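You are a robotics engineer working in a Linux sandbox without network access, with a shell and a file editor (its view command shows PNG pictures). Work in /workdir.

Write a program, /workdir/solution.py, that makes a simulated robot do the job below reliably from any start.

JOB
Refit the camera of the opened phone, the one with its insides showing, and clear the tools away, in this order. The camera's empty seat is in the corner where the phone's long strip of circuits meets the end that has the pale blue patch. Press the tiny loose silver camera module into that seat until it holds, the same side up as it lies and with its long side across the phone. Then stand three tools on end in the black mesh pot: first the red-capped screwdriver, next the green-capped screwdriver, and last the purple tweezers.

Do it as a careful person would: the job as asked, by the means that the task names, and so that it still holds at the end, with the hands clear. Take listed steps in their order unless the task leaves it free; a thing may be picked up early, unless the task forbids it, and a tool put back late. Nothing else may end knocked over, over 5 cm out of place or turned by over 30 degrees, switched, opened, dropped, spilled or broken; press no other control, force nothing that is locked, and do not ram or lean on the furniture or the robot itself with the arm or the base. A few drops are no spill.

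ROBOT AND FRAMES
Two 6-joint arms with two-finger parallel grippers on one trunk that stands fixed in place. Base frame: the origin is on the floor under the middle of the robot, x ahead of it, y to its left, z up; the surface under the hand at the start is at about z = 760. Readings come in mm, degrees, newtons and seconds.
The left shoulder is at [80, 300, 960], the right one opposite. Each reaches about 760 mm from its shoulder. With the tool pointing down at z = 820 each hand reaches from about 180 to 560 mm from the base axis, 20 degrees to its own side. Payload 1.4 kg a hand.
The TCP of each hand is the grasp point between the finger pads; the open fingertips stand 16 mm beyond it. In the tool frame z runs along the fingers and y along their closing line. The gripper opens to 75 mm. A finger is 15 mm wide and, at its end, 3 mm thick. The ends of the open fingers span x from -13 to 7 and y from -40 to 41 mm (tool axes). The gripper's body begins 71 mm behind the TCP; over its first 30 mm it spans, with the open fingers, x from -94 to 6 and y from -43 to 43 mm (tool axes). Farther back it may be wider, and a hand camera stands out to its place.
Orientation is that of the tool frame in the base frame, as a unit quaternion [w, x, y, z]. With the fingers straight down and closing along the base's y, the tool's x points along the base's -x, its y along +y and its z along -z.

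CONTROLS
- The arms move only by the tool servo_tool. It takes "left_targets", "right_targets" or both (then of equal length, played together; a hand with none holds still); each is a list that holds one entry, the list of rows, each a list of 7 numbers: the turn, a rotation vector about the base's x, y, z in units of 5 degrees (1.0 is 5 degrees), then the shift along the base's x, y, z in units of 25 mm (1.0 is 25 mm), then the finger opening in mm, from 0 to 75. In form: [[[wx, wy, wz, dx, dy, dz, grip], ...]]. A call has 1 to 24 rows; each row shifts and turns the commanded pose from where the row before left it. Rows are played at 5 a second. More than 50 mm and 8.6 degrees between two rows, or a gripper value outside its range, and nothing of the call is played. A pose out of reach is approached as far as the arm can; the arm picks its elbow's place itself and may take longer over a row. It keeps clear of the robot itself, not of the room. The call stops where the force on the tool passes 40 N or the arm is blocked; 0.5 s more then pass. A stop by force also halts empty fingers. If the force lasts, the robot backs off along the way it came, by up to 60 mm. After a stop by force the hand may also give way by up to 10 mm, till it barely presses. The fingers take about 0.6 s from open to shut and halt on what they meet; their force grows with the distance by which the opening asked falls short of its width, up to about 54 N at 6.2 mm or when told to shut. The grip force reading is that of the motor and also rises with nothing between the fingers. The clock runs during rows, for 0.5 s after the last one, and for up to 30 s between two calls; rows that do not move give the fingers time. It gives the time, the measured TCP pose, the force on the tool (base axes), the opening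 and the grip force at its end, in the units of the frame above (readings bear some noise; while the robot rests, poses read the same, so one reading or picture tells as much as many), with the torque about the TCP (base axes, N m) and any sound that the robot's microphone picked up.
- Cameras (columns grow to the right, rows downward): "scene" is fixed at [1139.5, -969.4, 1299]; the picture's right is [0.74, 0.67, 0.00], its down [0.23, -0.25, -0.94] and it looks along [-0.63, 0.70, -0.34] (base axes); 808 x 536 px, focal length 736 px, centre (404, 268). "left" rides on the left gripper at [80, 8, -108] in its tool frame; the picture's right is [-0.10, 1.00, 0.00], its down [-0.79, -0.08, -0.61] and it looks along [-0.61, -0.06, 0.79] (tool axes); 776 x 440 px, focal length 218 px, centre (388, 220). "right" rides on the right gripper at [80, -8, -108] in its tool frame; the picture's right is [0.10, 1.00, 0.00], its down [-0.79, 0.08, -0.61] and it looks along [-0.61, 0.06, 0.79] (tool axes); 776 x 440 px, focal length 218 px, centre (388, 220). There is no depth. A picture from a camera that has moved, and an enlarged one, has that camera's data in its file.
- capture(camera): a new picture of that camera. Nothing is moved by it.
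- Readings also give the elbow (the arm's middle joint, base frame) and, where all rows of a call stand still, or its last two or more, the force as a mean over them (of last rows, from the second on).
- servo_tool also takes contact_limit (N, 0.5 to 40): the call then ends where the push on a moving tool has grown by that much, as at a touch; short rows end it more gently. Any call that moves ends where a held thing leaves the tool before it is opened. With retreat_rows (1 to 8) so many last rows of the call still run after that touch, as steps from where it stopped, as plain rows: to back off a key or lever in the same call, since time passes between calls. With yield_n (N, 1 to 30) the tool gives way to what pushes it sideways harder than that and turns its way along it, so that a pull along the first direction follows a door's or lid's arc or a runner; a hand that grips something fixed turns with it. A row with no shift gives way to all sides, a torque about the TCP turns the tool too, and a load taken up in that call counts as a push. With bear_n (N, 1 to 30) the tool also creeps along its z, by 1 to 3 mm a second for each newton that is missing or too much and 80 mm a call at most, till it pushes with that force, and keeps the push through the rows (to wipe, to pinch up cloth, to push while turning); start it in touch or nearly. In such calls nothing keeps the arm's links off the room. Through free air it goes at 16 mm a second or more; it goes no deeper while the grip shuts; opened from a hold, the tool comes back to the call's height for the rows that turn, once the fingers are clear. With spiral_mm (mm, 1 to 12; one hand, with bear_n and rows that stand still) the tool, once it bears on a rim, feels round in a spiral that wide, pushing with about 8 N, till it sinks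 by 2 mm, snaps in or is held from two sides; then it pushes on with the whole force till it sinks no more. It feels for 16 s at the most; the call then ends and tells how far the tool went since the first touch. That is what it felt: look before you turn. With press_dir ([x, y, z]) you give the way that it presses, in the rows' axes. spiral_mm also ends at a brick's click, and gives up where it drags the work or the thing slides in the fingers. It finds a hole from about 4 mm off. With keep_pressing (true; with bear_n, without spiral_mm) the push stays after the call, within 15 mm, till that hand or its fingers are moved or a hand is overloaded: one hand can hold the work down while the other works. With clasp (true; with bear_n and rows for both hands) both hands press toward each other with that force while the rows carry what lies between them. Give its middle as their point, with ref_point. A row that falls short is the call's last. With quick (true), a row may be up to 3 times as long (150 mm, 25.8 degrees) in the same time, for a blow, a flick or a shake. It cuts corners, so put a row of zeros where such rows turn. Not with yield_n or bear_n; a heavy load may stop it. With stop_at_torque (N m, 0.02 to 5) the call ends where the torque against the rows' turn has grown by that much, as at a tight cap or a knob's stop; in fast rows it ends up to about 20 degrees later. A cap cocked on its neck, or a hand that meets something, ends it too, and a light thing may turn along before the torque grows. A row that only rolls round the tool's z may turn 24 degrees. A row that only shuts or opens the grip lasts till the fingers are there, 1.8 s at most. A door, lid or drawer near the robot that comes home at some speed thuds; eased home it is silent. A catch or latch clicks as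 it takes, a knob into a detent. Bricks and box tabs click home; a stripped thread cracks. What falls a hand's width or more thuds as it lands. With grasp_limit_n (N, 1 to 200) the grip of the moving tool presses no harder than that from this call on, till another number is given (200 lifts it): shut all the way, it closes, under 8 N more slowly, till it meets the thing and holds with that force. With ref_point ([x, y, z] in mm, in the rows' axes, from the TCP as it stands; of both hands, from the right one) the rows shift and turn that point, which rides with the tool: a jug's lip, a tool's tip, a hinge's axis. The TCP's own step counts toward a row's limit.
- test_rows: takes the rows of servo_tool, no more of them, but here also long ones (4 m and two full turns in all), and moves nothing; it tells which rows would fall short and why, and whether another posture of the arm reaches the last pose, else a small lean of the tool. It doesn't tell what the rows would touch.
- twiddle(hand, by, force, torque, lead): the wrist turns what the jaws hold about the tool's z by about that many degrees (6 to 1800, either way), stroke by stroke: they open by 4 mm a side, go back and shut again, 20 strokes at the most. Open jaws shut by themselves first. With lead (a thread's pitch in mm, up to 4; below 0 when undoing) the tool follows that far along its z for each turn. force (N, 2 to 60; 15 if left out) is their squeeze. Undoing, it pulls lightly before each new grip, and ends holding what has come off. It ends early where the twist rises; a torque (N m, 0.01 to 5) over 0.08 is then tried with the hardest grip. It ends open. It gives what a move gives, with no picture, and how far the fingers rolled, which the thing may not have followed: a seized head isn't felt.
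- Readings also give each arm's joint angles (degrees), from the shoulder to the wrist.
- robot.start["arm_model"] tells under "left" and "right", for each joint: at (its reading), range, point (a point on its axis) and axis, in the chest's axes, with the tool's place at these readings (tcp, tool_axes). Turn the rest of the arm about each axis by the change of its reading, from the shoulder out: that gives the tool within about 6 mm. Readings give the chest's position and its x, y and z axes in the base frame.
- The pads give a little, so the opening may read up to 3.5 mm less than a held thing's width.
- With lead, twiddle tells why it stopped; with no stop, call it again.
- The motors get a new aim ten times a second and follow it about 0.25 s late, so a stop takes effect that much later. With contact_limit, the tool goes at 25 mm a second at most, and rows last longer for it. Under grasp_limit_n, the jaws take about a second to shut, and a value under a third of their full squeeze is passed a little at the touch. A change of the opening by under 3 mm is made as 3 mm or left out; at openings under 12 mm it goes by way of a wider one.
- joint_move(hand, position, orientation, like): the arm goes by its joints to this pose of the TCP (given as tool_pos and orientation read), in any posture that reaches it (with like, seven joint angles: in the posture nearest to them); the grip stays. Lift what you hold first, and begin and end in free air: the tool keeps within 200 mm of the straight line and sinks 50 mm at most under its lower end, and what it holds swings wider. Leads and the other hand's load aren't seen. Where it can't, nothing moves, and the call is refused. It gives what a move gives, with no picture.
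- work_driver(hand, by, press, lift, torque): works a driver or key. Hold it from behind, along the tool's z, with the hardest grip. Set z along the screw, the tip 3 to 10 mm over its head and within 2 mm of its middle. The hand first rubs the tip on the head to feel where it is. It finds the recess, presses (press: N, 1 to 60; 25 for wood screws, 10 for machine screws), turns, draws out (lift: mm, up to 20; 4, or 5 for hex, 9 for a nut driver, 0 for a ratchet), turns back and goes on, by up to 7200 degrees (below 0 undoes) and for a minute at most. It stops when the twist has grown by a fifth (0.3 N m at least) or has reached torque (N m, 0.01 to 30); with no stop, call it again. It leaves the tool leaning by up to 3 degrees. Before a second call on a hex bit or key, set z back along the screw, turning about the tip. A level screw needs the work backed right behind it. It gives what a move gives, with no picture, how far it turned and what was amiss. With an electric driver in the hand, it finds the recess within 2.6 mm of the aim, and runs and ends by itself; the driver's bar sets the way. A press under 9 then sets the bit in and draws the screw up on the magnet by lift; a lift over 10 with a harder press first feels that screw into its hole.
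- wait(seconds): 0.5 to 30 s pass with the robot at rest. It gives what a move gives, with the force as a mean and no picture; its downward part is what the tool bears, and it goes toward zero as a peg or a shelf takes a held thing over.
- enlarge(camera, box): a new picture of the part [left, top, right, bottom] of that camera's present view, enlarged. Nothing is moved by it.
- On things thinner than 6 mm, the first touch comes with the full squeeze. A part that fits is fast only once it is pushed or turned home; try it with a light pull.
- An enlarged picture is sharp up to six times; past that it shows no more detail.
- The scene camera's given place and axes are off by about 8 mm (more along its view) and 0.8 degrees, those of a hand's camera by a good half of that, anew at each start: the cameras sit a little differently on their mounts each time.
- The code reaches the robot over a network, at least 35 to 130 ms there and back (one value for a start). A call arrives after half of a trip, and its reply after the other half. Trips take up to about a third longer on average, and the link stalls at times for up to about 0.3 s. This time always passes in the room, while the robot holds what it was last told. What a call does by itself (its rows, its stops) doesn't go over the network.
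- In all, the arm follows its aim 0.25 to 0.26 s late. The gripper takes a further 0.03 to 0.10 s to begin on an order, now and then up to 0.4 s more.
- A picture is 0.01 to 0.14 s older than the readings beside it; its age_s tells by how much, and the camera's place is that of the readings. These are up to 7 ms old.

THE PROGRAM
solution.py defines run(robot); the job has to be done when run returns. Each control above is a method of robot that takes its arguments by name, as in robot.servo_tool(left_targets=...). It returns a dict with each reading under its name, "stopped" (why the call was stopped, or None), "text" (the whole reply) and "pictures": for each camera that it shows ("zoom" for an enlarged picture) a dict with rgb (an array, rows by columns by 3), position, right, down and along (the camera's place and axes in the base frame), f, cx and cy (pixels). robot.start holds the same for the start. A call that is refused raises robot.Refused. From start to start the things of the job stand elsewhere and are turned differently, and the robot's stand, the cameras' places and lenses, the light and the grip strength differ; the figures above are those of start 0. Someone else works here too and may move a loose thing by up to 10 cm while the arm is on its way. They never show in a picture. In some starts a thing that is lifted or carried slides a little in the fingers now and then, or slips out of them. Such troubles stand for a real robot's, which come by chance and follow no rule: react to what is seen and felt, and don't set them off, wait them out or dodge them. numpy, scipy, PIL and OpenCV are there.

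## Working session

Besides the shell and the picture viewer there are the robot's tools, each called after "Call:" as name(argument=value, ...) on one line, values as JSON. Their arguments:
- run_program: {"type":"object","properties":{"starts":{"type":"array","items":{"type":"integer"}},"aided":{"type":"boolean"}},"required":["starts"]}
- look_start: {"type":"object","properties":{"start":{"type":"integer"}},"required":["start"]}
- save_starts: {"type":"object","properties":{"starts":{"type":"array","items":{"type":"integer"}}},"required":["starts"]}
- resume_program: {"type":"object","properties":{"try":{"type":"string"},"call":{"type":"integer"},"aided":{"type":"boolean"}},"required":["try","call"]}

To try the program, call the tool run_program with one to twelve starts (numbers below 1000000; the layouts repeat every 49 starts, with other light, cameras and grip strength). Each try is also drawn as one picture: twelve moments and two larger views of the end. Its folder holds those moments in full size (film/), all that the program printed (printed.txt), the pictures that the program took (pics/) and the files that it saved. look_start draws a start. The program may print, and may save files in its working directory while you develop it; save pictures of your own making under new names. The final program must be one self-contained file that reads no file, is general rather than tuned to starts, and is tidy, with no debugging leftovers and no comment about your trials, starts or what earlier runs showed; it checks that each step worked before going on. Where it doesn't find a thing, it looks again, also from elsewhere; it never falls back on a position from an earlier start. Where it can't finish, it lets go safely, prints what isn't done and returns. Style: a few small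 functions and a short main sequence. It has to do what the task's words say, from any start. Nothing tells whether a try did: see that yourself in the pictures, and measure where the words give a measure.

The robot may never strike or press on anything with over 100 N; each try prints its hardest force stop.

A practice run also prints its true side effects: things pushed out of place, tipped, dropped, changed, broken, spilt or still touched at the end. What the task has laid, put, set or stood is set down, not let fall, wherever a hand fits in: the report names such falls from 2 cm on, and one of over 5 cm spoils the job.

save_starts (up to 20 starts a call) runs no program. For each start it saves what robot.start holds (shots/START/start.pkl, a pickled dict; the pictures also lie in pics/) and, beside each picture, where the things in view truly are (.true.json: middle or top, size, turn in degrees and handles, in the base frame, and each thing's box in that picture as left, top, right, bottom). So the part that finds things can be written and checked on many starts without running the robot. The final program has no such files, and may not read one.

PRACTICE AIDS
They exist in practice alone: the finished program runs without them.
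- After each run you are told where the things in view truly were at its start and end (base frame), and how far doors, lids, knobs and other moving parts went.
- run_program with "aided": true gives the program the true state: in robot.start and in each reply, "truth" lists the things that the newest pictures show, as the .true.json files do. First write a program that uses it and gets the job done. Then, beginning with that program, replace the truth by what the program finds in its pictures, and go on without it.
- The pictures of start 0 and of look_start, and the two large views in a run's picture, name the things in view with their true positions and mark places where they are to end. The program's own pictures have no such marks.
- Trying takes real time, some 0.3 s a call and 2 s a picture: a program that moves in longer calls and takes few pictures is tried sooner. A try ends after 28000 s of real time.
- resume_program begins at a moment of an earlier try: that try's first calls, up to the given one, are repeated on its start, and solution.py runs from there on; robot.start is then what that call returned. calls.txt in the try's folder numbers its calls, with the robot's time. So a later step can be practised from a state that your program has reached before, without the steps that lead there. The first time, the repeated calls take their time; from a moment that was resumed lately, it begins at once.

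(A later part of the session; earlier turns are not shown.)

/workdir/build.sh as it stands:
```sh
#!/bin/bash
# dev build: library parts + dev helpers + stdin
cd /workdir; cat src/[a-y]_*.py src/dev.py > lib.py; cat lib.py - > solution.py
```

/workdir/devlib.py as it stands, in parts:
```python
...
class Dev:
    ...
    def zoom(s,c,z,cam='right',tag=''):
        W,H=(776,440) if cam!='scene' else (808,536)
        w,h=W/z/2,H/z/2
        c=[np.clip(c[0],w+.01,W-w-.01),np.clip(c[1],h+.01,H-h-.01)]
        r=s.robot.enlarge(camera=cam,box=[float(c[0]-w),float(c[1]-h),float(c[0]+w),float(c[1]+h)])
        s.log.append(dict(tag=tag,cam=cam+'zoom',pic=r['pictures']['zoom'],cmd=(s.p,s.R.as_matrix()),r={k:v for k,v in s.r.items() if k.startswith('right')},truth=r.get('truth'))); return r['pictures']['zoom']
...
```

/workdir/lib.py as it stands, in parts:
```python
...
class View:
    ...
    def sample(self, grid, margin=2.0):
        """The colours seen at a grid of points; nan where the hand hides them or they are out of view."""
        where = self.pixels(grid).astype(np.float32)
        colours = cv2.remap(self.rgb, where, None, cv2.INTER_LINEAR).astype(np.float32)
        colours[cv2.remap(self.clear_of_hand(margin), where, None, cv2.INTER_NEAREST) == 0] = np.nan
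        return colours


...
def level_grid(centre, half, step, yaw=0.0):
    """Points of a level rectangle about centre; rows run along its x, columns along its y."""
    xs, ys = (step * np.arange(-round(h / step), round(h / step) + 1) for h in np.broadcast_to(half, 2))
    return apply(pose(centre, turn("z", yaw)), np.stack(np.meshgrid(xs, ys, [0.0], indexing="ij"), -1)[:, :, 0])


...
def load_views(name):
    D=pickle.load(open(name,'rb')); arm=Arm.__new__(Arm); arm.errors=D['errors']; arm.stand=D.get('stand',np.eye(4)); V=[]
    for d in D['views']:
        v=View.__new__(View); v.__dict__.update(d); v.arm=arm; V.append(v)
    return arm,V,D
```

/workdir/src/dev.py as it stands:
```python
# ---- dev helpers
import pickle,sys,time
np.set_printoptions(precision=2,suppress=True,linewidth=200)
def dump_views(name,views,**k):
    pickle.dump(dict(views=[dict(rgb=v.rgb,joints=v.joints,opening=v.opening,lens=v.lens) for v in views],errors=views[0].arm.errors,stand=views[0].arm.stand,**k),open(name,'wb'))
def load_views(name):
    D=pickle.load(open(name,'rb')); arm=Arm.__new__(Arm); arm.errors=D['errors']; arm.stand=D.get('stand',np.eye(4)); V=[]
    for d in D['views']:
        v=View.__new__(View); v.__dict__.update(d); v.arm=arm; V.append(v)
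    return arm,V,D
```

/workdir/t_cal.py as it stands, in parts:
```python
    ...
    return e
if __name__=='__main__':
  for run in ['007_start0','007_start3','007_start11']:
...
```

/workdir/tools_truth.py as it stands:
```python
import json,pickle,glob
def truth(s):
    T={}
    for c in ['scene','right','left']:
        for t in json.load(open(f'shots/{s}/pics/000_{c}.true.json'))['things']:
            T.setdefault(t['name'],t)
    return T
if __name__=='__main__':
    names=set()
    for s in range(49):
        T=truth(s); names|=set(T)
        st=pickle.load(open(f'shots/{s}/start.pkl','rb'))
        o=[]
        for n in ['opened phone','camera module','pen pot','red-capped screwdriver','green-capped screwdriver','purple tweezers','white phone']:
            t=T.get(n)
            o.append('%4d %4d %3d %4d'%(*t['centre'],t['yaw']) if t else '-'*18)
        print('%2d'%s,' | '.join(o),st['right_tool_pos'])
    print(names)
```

```bash
cd /workdir; python tools_truth.py | cut -c1-150; python -c "
from tools_truth import *
import pprint
T=truth(0)
for k,v in T.items(): print(k,{a:b for a,b in v.items() if a not in('name','box')})
"
```

```text
 0  419 -161 763  144 |  540 -170 761  -82 |  624 -197 809  109 |  478 -267 766   87 |  482 -310 766   87 |  478 -373 764 -171 |  506   79 765  -85 [3
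 1  437 -137 763   45 |  540 -170 761  -82 |  605 -201 809    5 |  478 -267 766   87 |  482 -310 766   87 |  603 -313 766   39 | ------------------ [3
 2  333 -148 763 -142 |  440 -170 761  -82 |  518 -181 809  -61 |  378 -267 766   87 |  382 -310 766   87 |  503 -313 766   39 | ------------------ [3
 3  477 -140 763   21 |  590 -170 761  -82 |  666 -122 809   70 |  528 -267 766   87 |  532 -310 766   87 |  653 -313 766   39 | ------------------ [3
 4  360 -139 763   34 |  490 -170 761  -82 |  566 -195 809 -149 |  428 -267 766   87 |  432 -310 766   87 |  409 -369 764 -176 | ------------------ [3
 5  328 -150 763   87 |  490 -170 761  -82 |  588 -185 809   89 |  428 -267 766   87 |  432 -310 766   87 |  553 -313 766   39 | ------------------ [3
 6  464 -142 763  -83 |  540 -170 761  -82 |  649 -185 809  -96 |  478 -267 766   87 |  482 -310 766   87 |  650 -269 764   -3 |  506   79 765  -85 [3
 7  368 -156 763  -44 |  490 -170 761  -82 |  591 -202 809  -64 |  428 -267 766   87 |  432 -310 766   87 |  429 -377 764 -173 | ------------------ [3
 8  440 -205 763  102 |  540 -220 761  -82 |  629 -153 809  -99 |  478 -317 766   87 |  482 -360 766   87 |  603 -363 766   39 | ------------------ [3
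 9  383 -153 763   54 |  490 -170 761  -82 |  584 -135 809  149 |  428 -267 766   87 |  432 -310 766   87 |  553 -313 766   39 | ------------------ [3
10  402 -142 763  -85 |  490 -170 761  -82 |  568 -186 809  127 |  428 -267 766   87 |  432 -310 766   87 |  410 -370 764 -166 | ------------------ [3
11  387 -155 763    0 |  440 -220 761  -82 |  542 -241 809  -39 |  378 -317 766   87 |  382 -360 766   87 |  373 -416 764  180 | ------------------ [3
12  326 -203 763  110 |  440 -220 761  -82 |  519 -222 809   29 |  378 -317 766   87 |  382 -360 766   87 |  503 -363 766   39 | ------------------ [3
13  309 -148 763  179 |  440 -170 761  -82 |  545 -193 809    8 |  378 -267 766   87 |  382 -310 766   87 |  331 -376 764  172 | ------------------ [3
14  379 -145 763   84 |  540 -170 761  -82 |  627 -181 809   10 |  478 -267 766   87 |  482 -310 766   87 |  603 -313 766   39 | ------------------ [3
15  373 -187 763 -179 |  490 -170 761  -82 |  598 -196 809 -165 |  428 -267 766   87 |  432 -310 766   87 |  553 -313 766   39 | ------------------ [3
16  338 -156 763  -80 |  440 -170 761  -82 |  522 -117 809  -71 |  378 -267 766   87 |  382 -310 766   87 |  503 -313 766   39 | ------------------ [3
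17  414 -192 763  -83 |  490 -220 761  -82 |  579 -197 809   47 |  428 -317 766   87 |  432 -360 766   87 |  553 -363 766   39 | ------------------ [3
18  375 -170 763   14 |  490 -170 761  -82 |  581 -160 809 -111 |  428 -267 766   87 |  432 -310 766   87 |  553 -313 766   39 | ------------------ [3
19  379 -128 763  171 |  490 -170 761  -82 |  580 -165 809   95 |  428 -267 766   87 |  432 -310 766   87 |  553 -313 766   39 | ------------------ [3
20  362 -238 763   -1 |  490 -220 761  -82 |  589 -294 809   23 |  428 -317 766   87 |  432 -360 766   87 |  403 -412 764  176 | ------------------ [3
21  352 -146 763  -93 |  490 -170 761  -82 |  566 -127 809  -63 |  428 -267 766   87 |  432 -310 766   87 |  621 -237 764   18 |  456   79 765  -85 [3
22  356 -114 763 -176 |  490 -170 761  -82 |  567 -146 809 -166 |  428 -267 766   87 |  432 -310 766   87 |  553 -313 766   39 | ------------------ [3
23  414 -142 763  -83 |  490 -170 761  -82 |  578 -200 809   71 |  428 -267 766   87 |  432 -310 766   87 |  553 -313 766   39 | ------------------ [3
24  308 -159 763   81 |  440 -170 761  -82 |  549 -168 809 -143 |  378 -267 766   87 |  382 -310 766   87 |  503 -313 766   39 | ------------------ [3
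25  403 -159 763   94 |  490 -170 761  -82 |  579 -113 809   53 |  428 -267 766   87 |  432 -310 766   87 |  553 -313 766   39 | ------------------ [3
26  340 -200 763 -106 |  490 -220 761  -82 |  591 -166 809   36 |  428 -317 766   87 |  432 -360 766   87 |  553 -363 766   39 | ------------------ [3
27  330 -158 763  161 |  440 -170 761  -82 |  528 -129 809 -173 |  378 -267 766   87 |  382 -310 766   87 |  503 -313 766   39 | ------------------ [3
28  388 -145 763 -178 |  490 -170 761  -82 |  580 -191 809  -88 |  428 -267 766   87 |  432 -310 766   87 |  411 -377 764  180 | ------------------ [3
29  367 -161 763  150 |  490 -170 761  -82 |  576 -133 809   76 |  428 -267 766   87 |  432 -310 766   87 |  553 -313 766   39 | ------------------ [3
30  333 -138 763 -150 |  440 -170 761  -82 |  528 -184 809  143 |  378 -267 766   87 |  382 -310 766   87 |  503 -313 766   39 | ------------------ [3
31  330 -177 763  -17 |  440 -170 761  -82 |  511 -188 809  -98 |  378 -267 766   87 |  382 -310 766   87 |  503 -313 766   39 | ------------------ [3
32  406 -166 763 -174 |  540 -170 761  -82 |  617 -167 809  114 |  478 -267 766   87 |  482 -310 766   87 |  603 -313 766   39 | ------------------ [3
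33  414 -223 763   -4 |  540 -220 761  -82 |  614 -239 809 -110 |  478 -317 766   87 |  482 -360 766   87 |  603 -363 766   39 | ------------------ [3
34  377 -207 763    8 |  490 -220 761  -82 |  586 -261 809   84 |  428 -317 766   87 |  432 -360 766   87 |  553 -363 766   39 | ------------------ [3
35  426 -120 763 -160 |  540 -170 761  -82 |  632 -161 809  -53 |  478 -267 766   87 |  482 -310 766   87 |  603 -313 766   39 | ------------------ [3
36  422 -144 763  157 |  540 -170 761  -82 |  611 -125 809  -91 |  478 -267 766   87 |  482 -310 766   87 |  634 -241 764   49 |  506   79 765  -85 [3
37  405 -156 763 -100 |  490 -170 761  -82 |  569 -185 809 -132 |  428 -267 766   87 |  432 -310 766   87 |  553 -313 766   39 | ------------------ [3
38  374 -182 763   -9 |  490 -170 761  -82 |  597 -131 809   14 |  428 -267 766   87 |  432 -310 766   87 |  553 -313 766   39 | ------------------ [3
39  372 -134 763 -179 |  490 -170 761  -82 |  561 -194 809   91 |  428 -267 766   87 |  432 -310 766   87 |  553 -313 766   39 | ------------------ [3
40  374 -168 763   29 |  490 -170 761  -82 |  594 -199 809  -22 |  428 -267 766   87 |  432 -310 766   87 |  401 -369 764 -173 | ------------------ [3
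41  411 -142 763  -74 |  540 -170 761  -82 |  636 -204 809  107 |  478 -267 766   87 |  482 -310 766   87 |  603 -313 766   39 | ------------------ [3
42  399 -140 763  -92 |  490 -170 761  -82 |  599 -186 809   32 |  428 -267 766   87 |  432 -310 766   87 |  553 -313 766   39 | ------------------ [3
43  351 -146 763   81 |  490 -170 761  -82 |  592 -186 809 -179 |  428 -267 766   87 |  432 -310 766   87 |  553 -313 766   39 | ------------------ [3
44  357 -100 763  179 |  440 -170 761  -82 |  516 -180 809  -86 |  378 -267 766   87 |  382 -310 766   87 |  503 -313 766   39 | ------------------ [3
45  431 -103 763   -7 |  490 -170 761  -82 |  585 -161 809  127 |  428 -267 766   87 |  432 -310 766   87 |  553 -313 766   39 | ------------------ [3
46  283 -155 763   97 |  440 -170 761  -82 |  527 -158 809 -126 |  378 -267 766   87 |  382 -310 766   87 |  503 -313 766   39 | ------------------ [3
47  381 -189 763  177 |  490 -170 761  -82 |  586 -152 809 -174 |  428 -267 766   87 |  432 -310 766   87 |  376 -376 764  173 | ------------------ [3
48  360 -143 763  155 |  490 -170 761  -82 |  593 -164 809   38 |  428 -267 766   87 |  432 -310 766   87 |  432 -372 764  173 | ------------------ [3
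{'used phone battery', 'bubble wrap', 'red-capped screwdriver', 'red swivel cap', 'steel tweezers leg', 'steel tweezers', 'screen heating plate', 'ope
opened phone {'centre': [419.0, -161.0, 763.0], 'size': [155.0, 74.0, 7.0], 'yaw': 144.0, 'tilt': 0, 'foot_top_z': [760.0, 767.0]}
red-capped screwdriver {'centre': [478.0, -267.0, 766.0], 'size': [10.0, 9.0, 118.0], 'yaw': 87.0, 'tilt': 86, 'foot_top_z': [756.0, 775.0]}
pen pot {'centre': [624.0, -197.0, 809.0], 'size': [80.0, 80.0, 98.0], 'yaw': 109.0, 'tilt': 0, 'foot_top_z': [760.0, 858.0]}
green-capped screwdriver {'centre': [482.0, -310.0, 766.0], 'size': [10.0, 9.0, 118.0], 'yaw': 87.0, 'tilt': 87, 'foot_top_z': [757.0, 775.0]}
purple tweezers {'centre': [478.0, -373.0, 764.0], 'size': [127.0, 15.0, 8.0], 'yaw': -171.0, 'tilt': 0, 'foot_top_z': [760.0, 768.0]}
steel pry card {'centre': [463.0, -310.0, 760.0], 'size': [88.0, 18.0, 0.0], 'yaw': -138.0, 'tilt': 0, 'foot_top_z': [760.0, 760.0]}
purple tweezers leg {'centre': [481.0, -375.0, 764.0], 'moves': 'turns', 'axis': [0.0, 0.0, -1.0], 'pivot': [527.0, -365.0, 764.0], 'now': -0.0, 'shut_open': [0.0, 1.0]}
heating plate switch {'centre': [463.0, -418.0, 780.0], 'handles': [[469.0, -419.0, 785.0]], 'moves': 'turns', 'axis': [0.05, 1.0, 0.0], 'pivot': [464.0, -418.0, 779.0], 'now': -11.0, 'shut_open': [-11.0, 11.0]}
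green swivel cap {'centre': [543.0, -302.0, 770.0], 'moves': 'turns', 'axis': [0.99, 0.12, 0.06], 'pivot': [543.0, -302.0, 770.0], 'now': -2.9, 'shut_open': [0.0, 360.0]}
red swivel cap {'centre': [539.0, -259.0, 770.0], 'moves': 'turns', 'axis': [0.99, 0.13, 0.06], 'pivot': [539.0, -259.0, 770.0], 'now': -2.9, 'shut_open': [0.0, 360.0]}
steel tweezers leg {'centre': [548.0, -329.0, 763.0], 'moves': 'turns', 'axis': [0.0, 0.0, -1.0], 'pivot': [586.0, -308.0, 763.0], 'now': -0.0, 'shut_open': [0.0, 1.0]}
steel tweezers {'centre': [543.0, -325.0, 763.0], 'size': [115.0, 8.0, 6.0], 'yaw': -154.0, 'tilt': 0, 'foot_top_z': [760.0, 766.0]}
camera module {'centre': [540.0, -170.0, 761.0], 'size': [10.0, 16.0, 3.0], 'yaw': -82.0, 'tilt': 0, 'foot_top_z': [760.0, 763.0]}
tape roll {'centre': [616.0, -370.0, 770.0], 'size': [90.0, 88.0, 15.0], 'yaw': -160.0, 'tilt': 0, 'foot_top_z': [762.0, 777.0]}
heating plate dial {'centre': [464.0, -541.0, 788.0], 'handles': [[464.0, -541.0, 790.0]], 'moves': 'turns', 'axis': [0.0, 0.0, -1.0], 'pivot': [464.0, -541.0, 779.0], 'now': 0.0, 'shut_open': [0.0, 240.0]}
white phone {'centre': [506.0, 79.0, 765.0], 'size': [70.0, 151.0, 7.0], 'yaw': -85.0, 'tilt': 0, 'foot_top_z': [761.0, 769.0]}
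```

View /workdir/start0/pics/000_right.png

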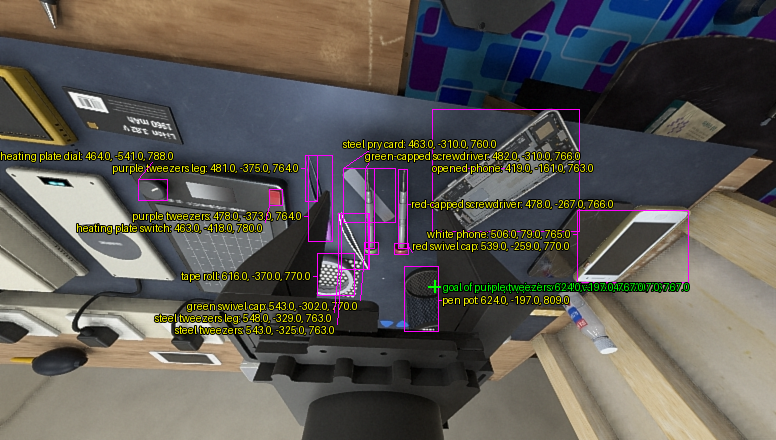

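```bash
cd /workdir; ls tmp runs; cat t_sur.py | head -40
```

```text
runs:
004_start0
005_start0
006_start0
007_start0
007_start11
007_start3
008_start3
009_start0
009_start11
009_start21
009_start3
009_start31
009_start46

tmp:
a.png
b.png
cal0.pkl
cal11.pkl
cal21.pkl
cal3.pkl
cal31.pkl
cal46.pkl
mask.png
rights0.png
rights1.png
scenes0.png
scenes1.png
from lib import *
from tools_truth import truth
for s in [0,3,11,31,46,21]:
    arm,V,D=load_views(f'runs/009_start{s}/survey.pkl'); calibrate(arm,V[:12]); T=truth(s)
    dump_views(f'tmp/cal{s}.pkl',V)
    pr,ra=matched_rays(V[:12]); X,m=cross_rays(V,pr,ra); X=X[abs(m)<.5]
    sh=np.array(T['red-capped screwdriver']['centre'])-[478,-267,766]
    print(s,Rotation.from_matrix(arm.stand[:3,:3]).as_rotvec(degrees=True),apply(arm.stand,ARM_BASE)-ARM_BASE,end=' ')
    for n,c,rad in [('phone',np.array(T['opened phone']['centre'])-sh,60),('battery(764)',[400,-555],35),('wrap',[616,-370],30),('card',[463,-310],40),('picks',[755,-215],40),('batt2',[770,-100],40)]:
        m=np.linalg.norm(X[:,:2]-c[:2]-sh[:2],axis=1)<rad
        if m.sum()>2: print(n,m.sum(),np.median(X[m,2]).round(1),end=' | ')
    print()
```

```bash
cd /workdir; cat > t_mos.py <<'E'
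from lib import *
import warnings; warnings.simplefilter('ignore')
ims=[]
for s in [0,3,11,31,46,21]:
    arm,V,D=load_views(f'tmp/cal{s}.pkl')
    g=level_grid([480,-250,763],[230,200],0.8)
    m=np.nanmedian([v.sample(g) for v in V[:12]],axis=0)
    ims.append(np.nan_to_num(m)[::-1,::-1].astype(np.uint8))
im=np.vstack([np.hstack(ims[:3]),np.hstack(ims[3:])])
cv2.imwrite('tmp/a.png',im[...,::-1]); print(im.shape)
E
./build.sh <<E
def run(robot): pass
E
python t_mos.py
```

```text
(1154, 1503, 3)
```

View /workdir/tmp/a.png

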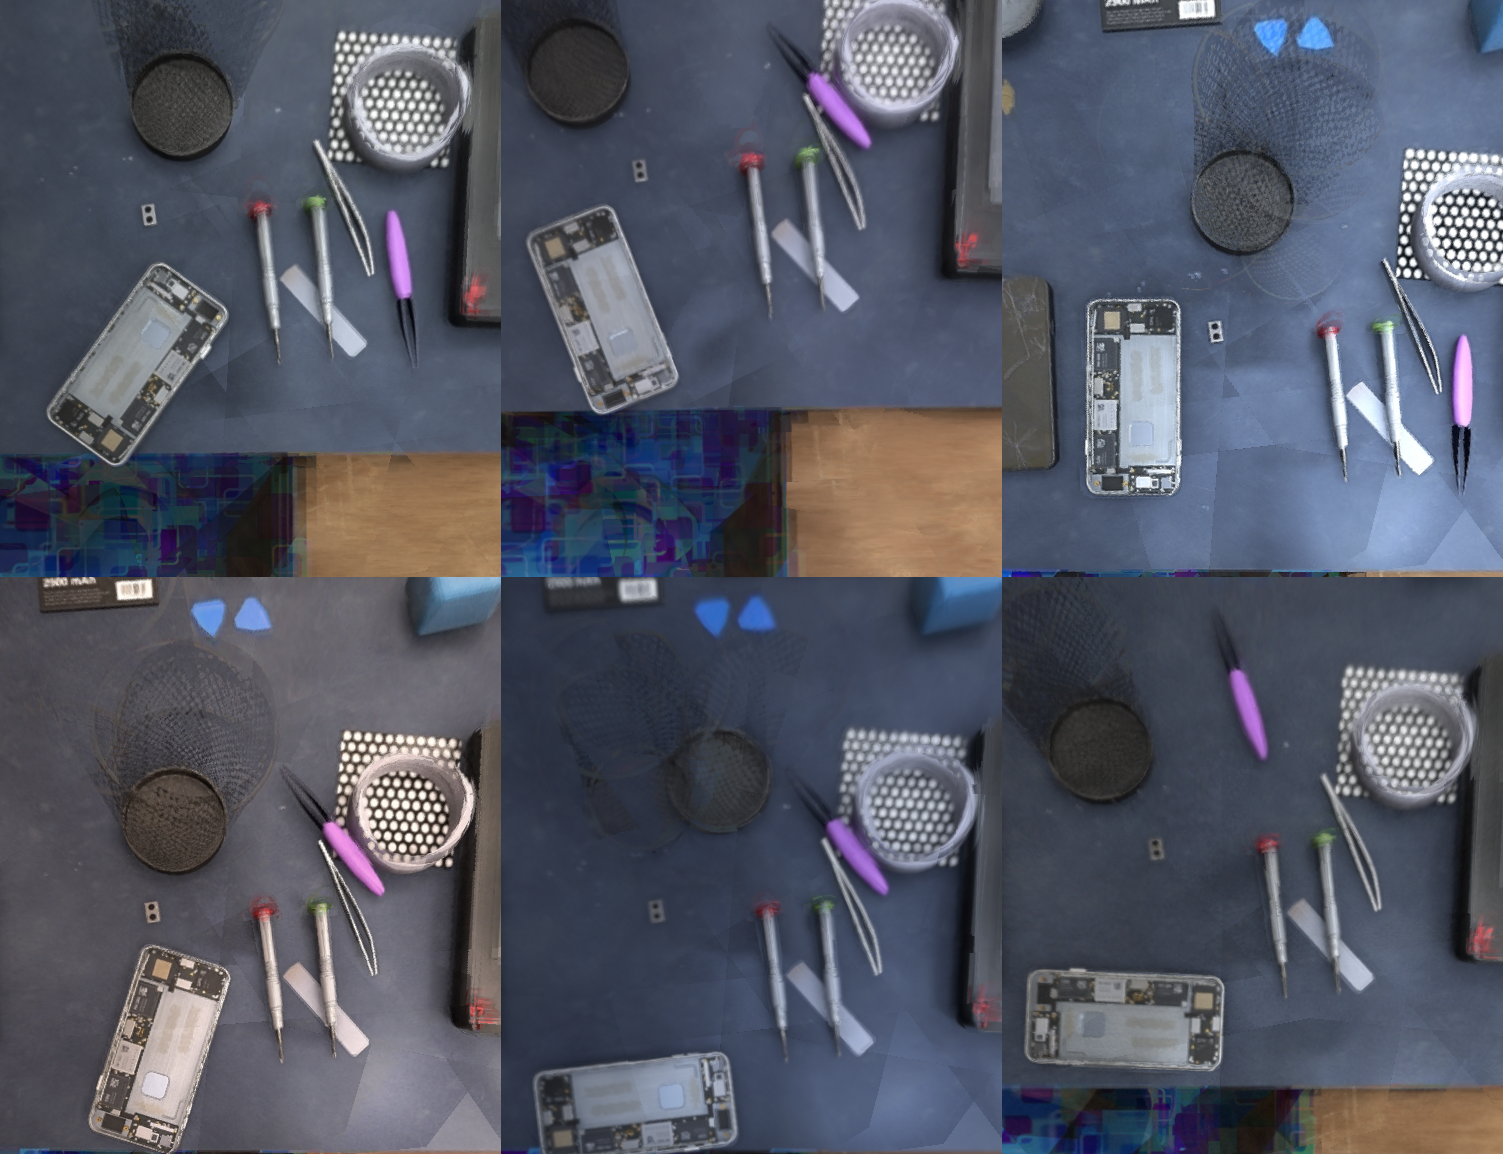

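```bash
cd /workdir; cat > t_crop.py <<'E'
from lib import *
import warnings; warnings.simplefilter('ignore')
from tools_truth import truth
arm,V,D=load_views('tmp/cal11.pkl')
def px(u,v): return np.array([480+ (288-v)*0.8, -250+(250-(u-1002))*0.8])
out=[]
for a,b,h in [((1346,480),(1327,322),7),((1399,472),(1384,322),7),((1460,495),(1463,335),5)]:
    a,b=px(*a),px(*b); c=(a+b)/2; yaw=np.degrees(np.arctan2(*(a-b)[::-1]))
    g=level_grid([*c,760+h],[80,20],0.15,yaw)
    m=np.nan_to_num(np.nanmedian([v.sample(g) for v in V[:12]],axis=0)).astype(np.uint8).transpose(1,0,2).copy()
    for x in range(-70,71,10):
        u=int(m.shape[1]/2+x/0.15); cv2.line(m,(u,0),(u,12),(255,255,0)); cv2.putText(m,str(x),(u-10,25),0,.4,(255,255,0))
    for y in range(-15,16,5):
        u=int(m.shape[0]/2+y/0.15); cv2.line(m,(0,u),(12,u),(255,255,0)); cv2.putText(m,str(y),(14,u+4),0,.4,(255,255,0))
    out.append(m)
cv2.imwrite('tmp/a.png',np.vstack(out)[...,::-1])
E
python t_crop.py; python - <<'E'
import pickle
D=pickle.load(open('/workdir/runs/006_start0/log.pkl','rb'))
print(type(D), len(D)); 
import os; print(os.listdir('/workdir/runs/006_start0'), os.listdir('/workdir/runs/006_start0/pics'))
E
```

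```text
<class 'dict'> 3
['film', 'calls.txt', 'solution.py', 'printed.txt', 'pics', 'log.pkl', 'film.png'] ['011_zoom.png', '050_zoom.json', '028_right.json', '007_zoom.json', '016_right.json', '024_zoom.json', '012_zoom.json', '005_right.png', '000_scene.png', '010_right.json', '017_zoom.json', '041_zoom.json', '039_right.json', '023_zoom.png', '000_left.json', '000_left.png', '022_right.png', '039_right.png', '040_zoom.json', '005_right.json', '018_zoom.png', '050_zoom.png', '000_scene.json', '051_zoom.json', '012_zoom.png', '045_zoom.png', '011_zoom.json', '007_zoom.png', '051_zoom.png', '040_zoom.png', '028_right.png', '029_zoom.png', '034_zoom.json', '030_zoom.json', '047_zoom.json', '016_right.png', '000_right.png', '033_right.png', '035_zoom.png', '035_zoom.json', '047_zoom.png', '033_right.json', '045_zoom.json', '041_zoom.png', '023_zoom.json', '018_zoom.json', '029_zoom.json', '030_zoom.png', '006_zoom.json', '006_zoom.png', '024_zoom.png', '017_zoom.png', '034_zoom.png', '022_right.json', '010_right.png', '000_right.json']
```

View /workdir/tmp/a.png

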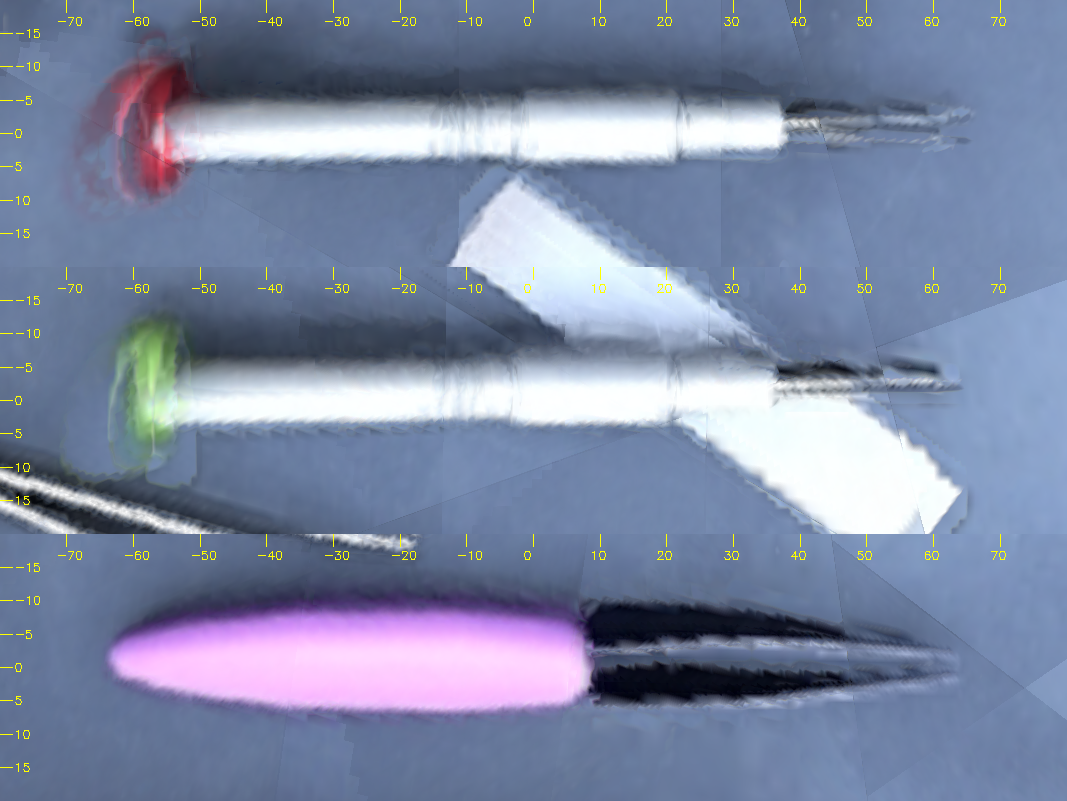

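```bash
cd /workdir; python - <<'E'
import cv2,glob,numpy as np
fs=sorted(glob.glob('runs/006_start0/pics/*zoom.png'))
print([f[-12:-9] for f in fs])
ims=[cv2.resize(cv2.imread(f),None,fx=.5,fy=.5,interpolation=cv2.INTER_AREA) for f in fs]
while len(ims)%4: ims.append(ims[0]*0)
cv2.imwrite('tmp/a.png',np.vstack([np.hstack(ims[i:i+4]) for i in range(0,len(ims),4)]))
E
```

```text
['006', '007', '011', '012', '017', '018', '023', '024', '029', '030', '034', '035', '040', '041', '045', '047', '050', '051']Traceback (most recent call last):
  File "<stdin>", line 6, in <module>
    return _nx.concatenate(arrs, 1, dtype=dtype, casting=casting)
           ~~~~~~~~~~~~~~~^^^^^^^^^^^^^^^^^^^^^^^^^^^^^^^^^^^^^^^
ValueError: all the input array dimensions except for the concatenation axis must match exactly, but along dimension 0, the array at index 0 has size 220 and the array at index 2 has size 268
```

View /workdir/tmp/a.png

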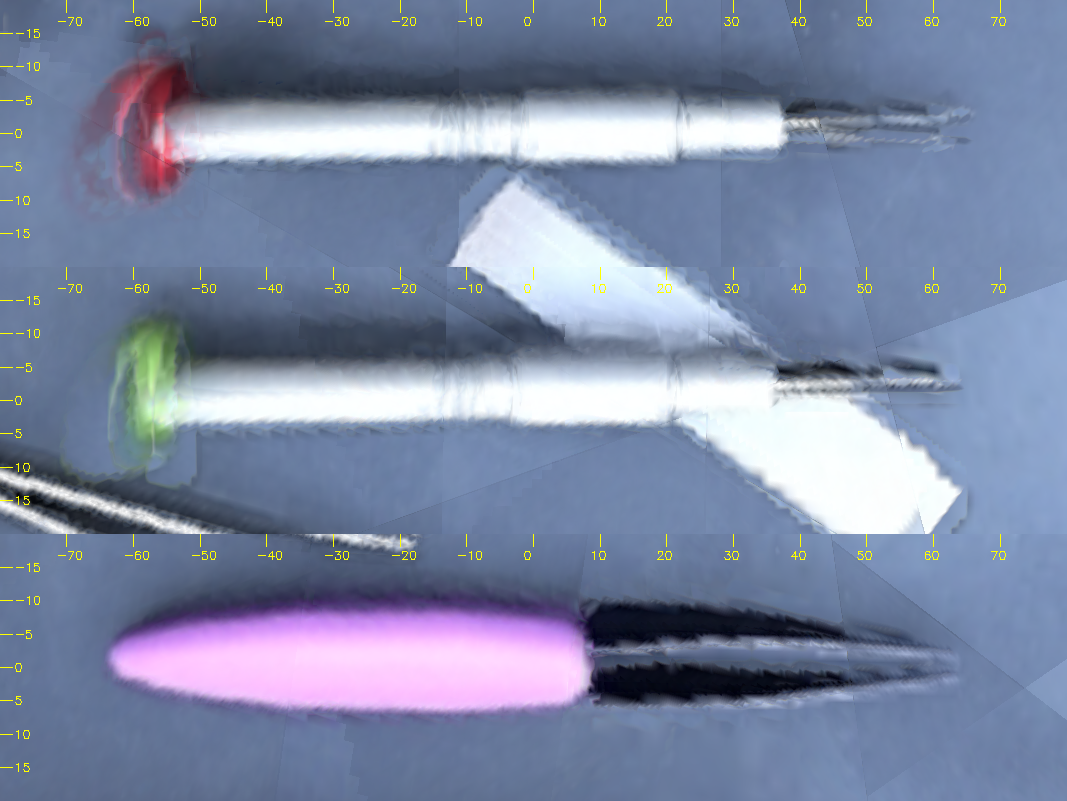

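```bash
cd /workdir; cat > sheet.py <<'E'
import cv2,sys,numpy as np,os
def sheet(ims,cols=4,w=388,h=220,out='tmp/a.png',names=None):
    o=[]
    for i,m in enumerate(ims):
        k=min(w/m.shape[1],h/m.shape[0]); r=cv2.resize(m,None,fx=k,fy=k,interpolation=cv2.INTER_AREA if k<1 else cv2.INTER_CUBIC)
        c=np.zeros((h,w,3),np.uint8); c[:min(h,r.shape[0]),:min(w,r.shape[1])]=r[:h,:w]
        if names: cv2.putText(c,str(names[i]),(3,14),0,.45,(0,255,255))
        o.append(c)
    while len(o)%cols: o.append(o[0]*0)
    cv2.imwrite(out,np.vstack([np.hstack(o[i:i+cols]) for i in range(0,len(o),cols)]))
if __name__=='__main__':
    cols,w=int(sys.argv[1]),int(sys.argv[2]); fs=sys.argv[3:]
    sheet([cv2.imread(f) for f in fs],cols,w,w*440//776,names=[os.path.basename(f)[:-4] for f in fs])
E
python sheet.py 4 388 runs/006_start0/pics/*zoom.png
```

```text
(no output)
```

View /workdir/tmp/a.png

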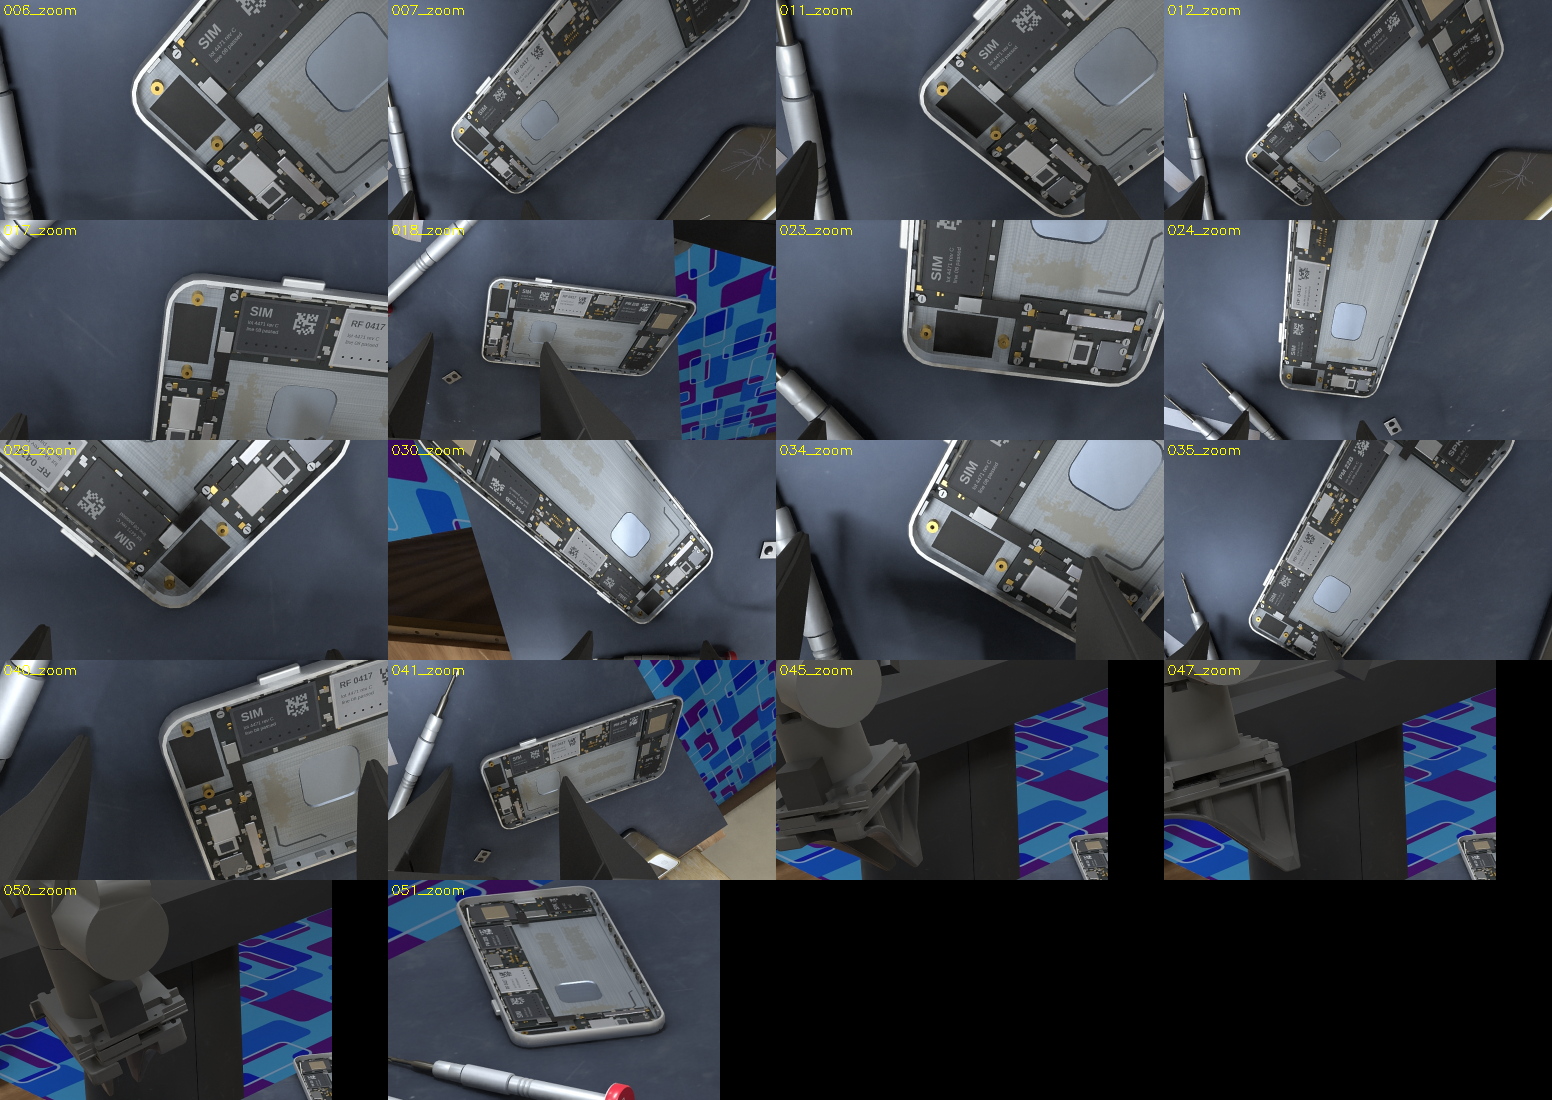

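```bash
cd /workdir; python - <<'E'
import cv2,numpy as np
from sheet import sheet
def g(n,x,y): 
    m=cv2.imread(f'runs/006_start0/pics/{n}_zoom.png')[y-90:y+90,x-130:x+130]
    return (255*(m/255.)**.55).astype(np.uint8)
sheet([g('023',376,225),g('006',376,230),g('029',390,225),g('040',390,200)],2,780,540)
E
```

```text
(no output)
```

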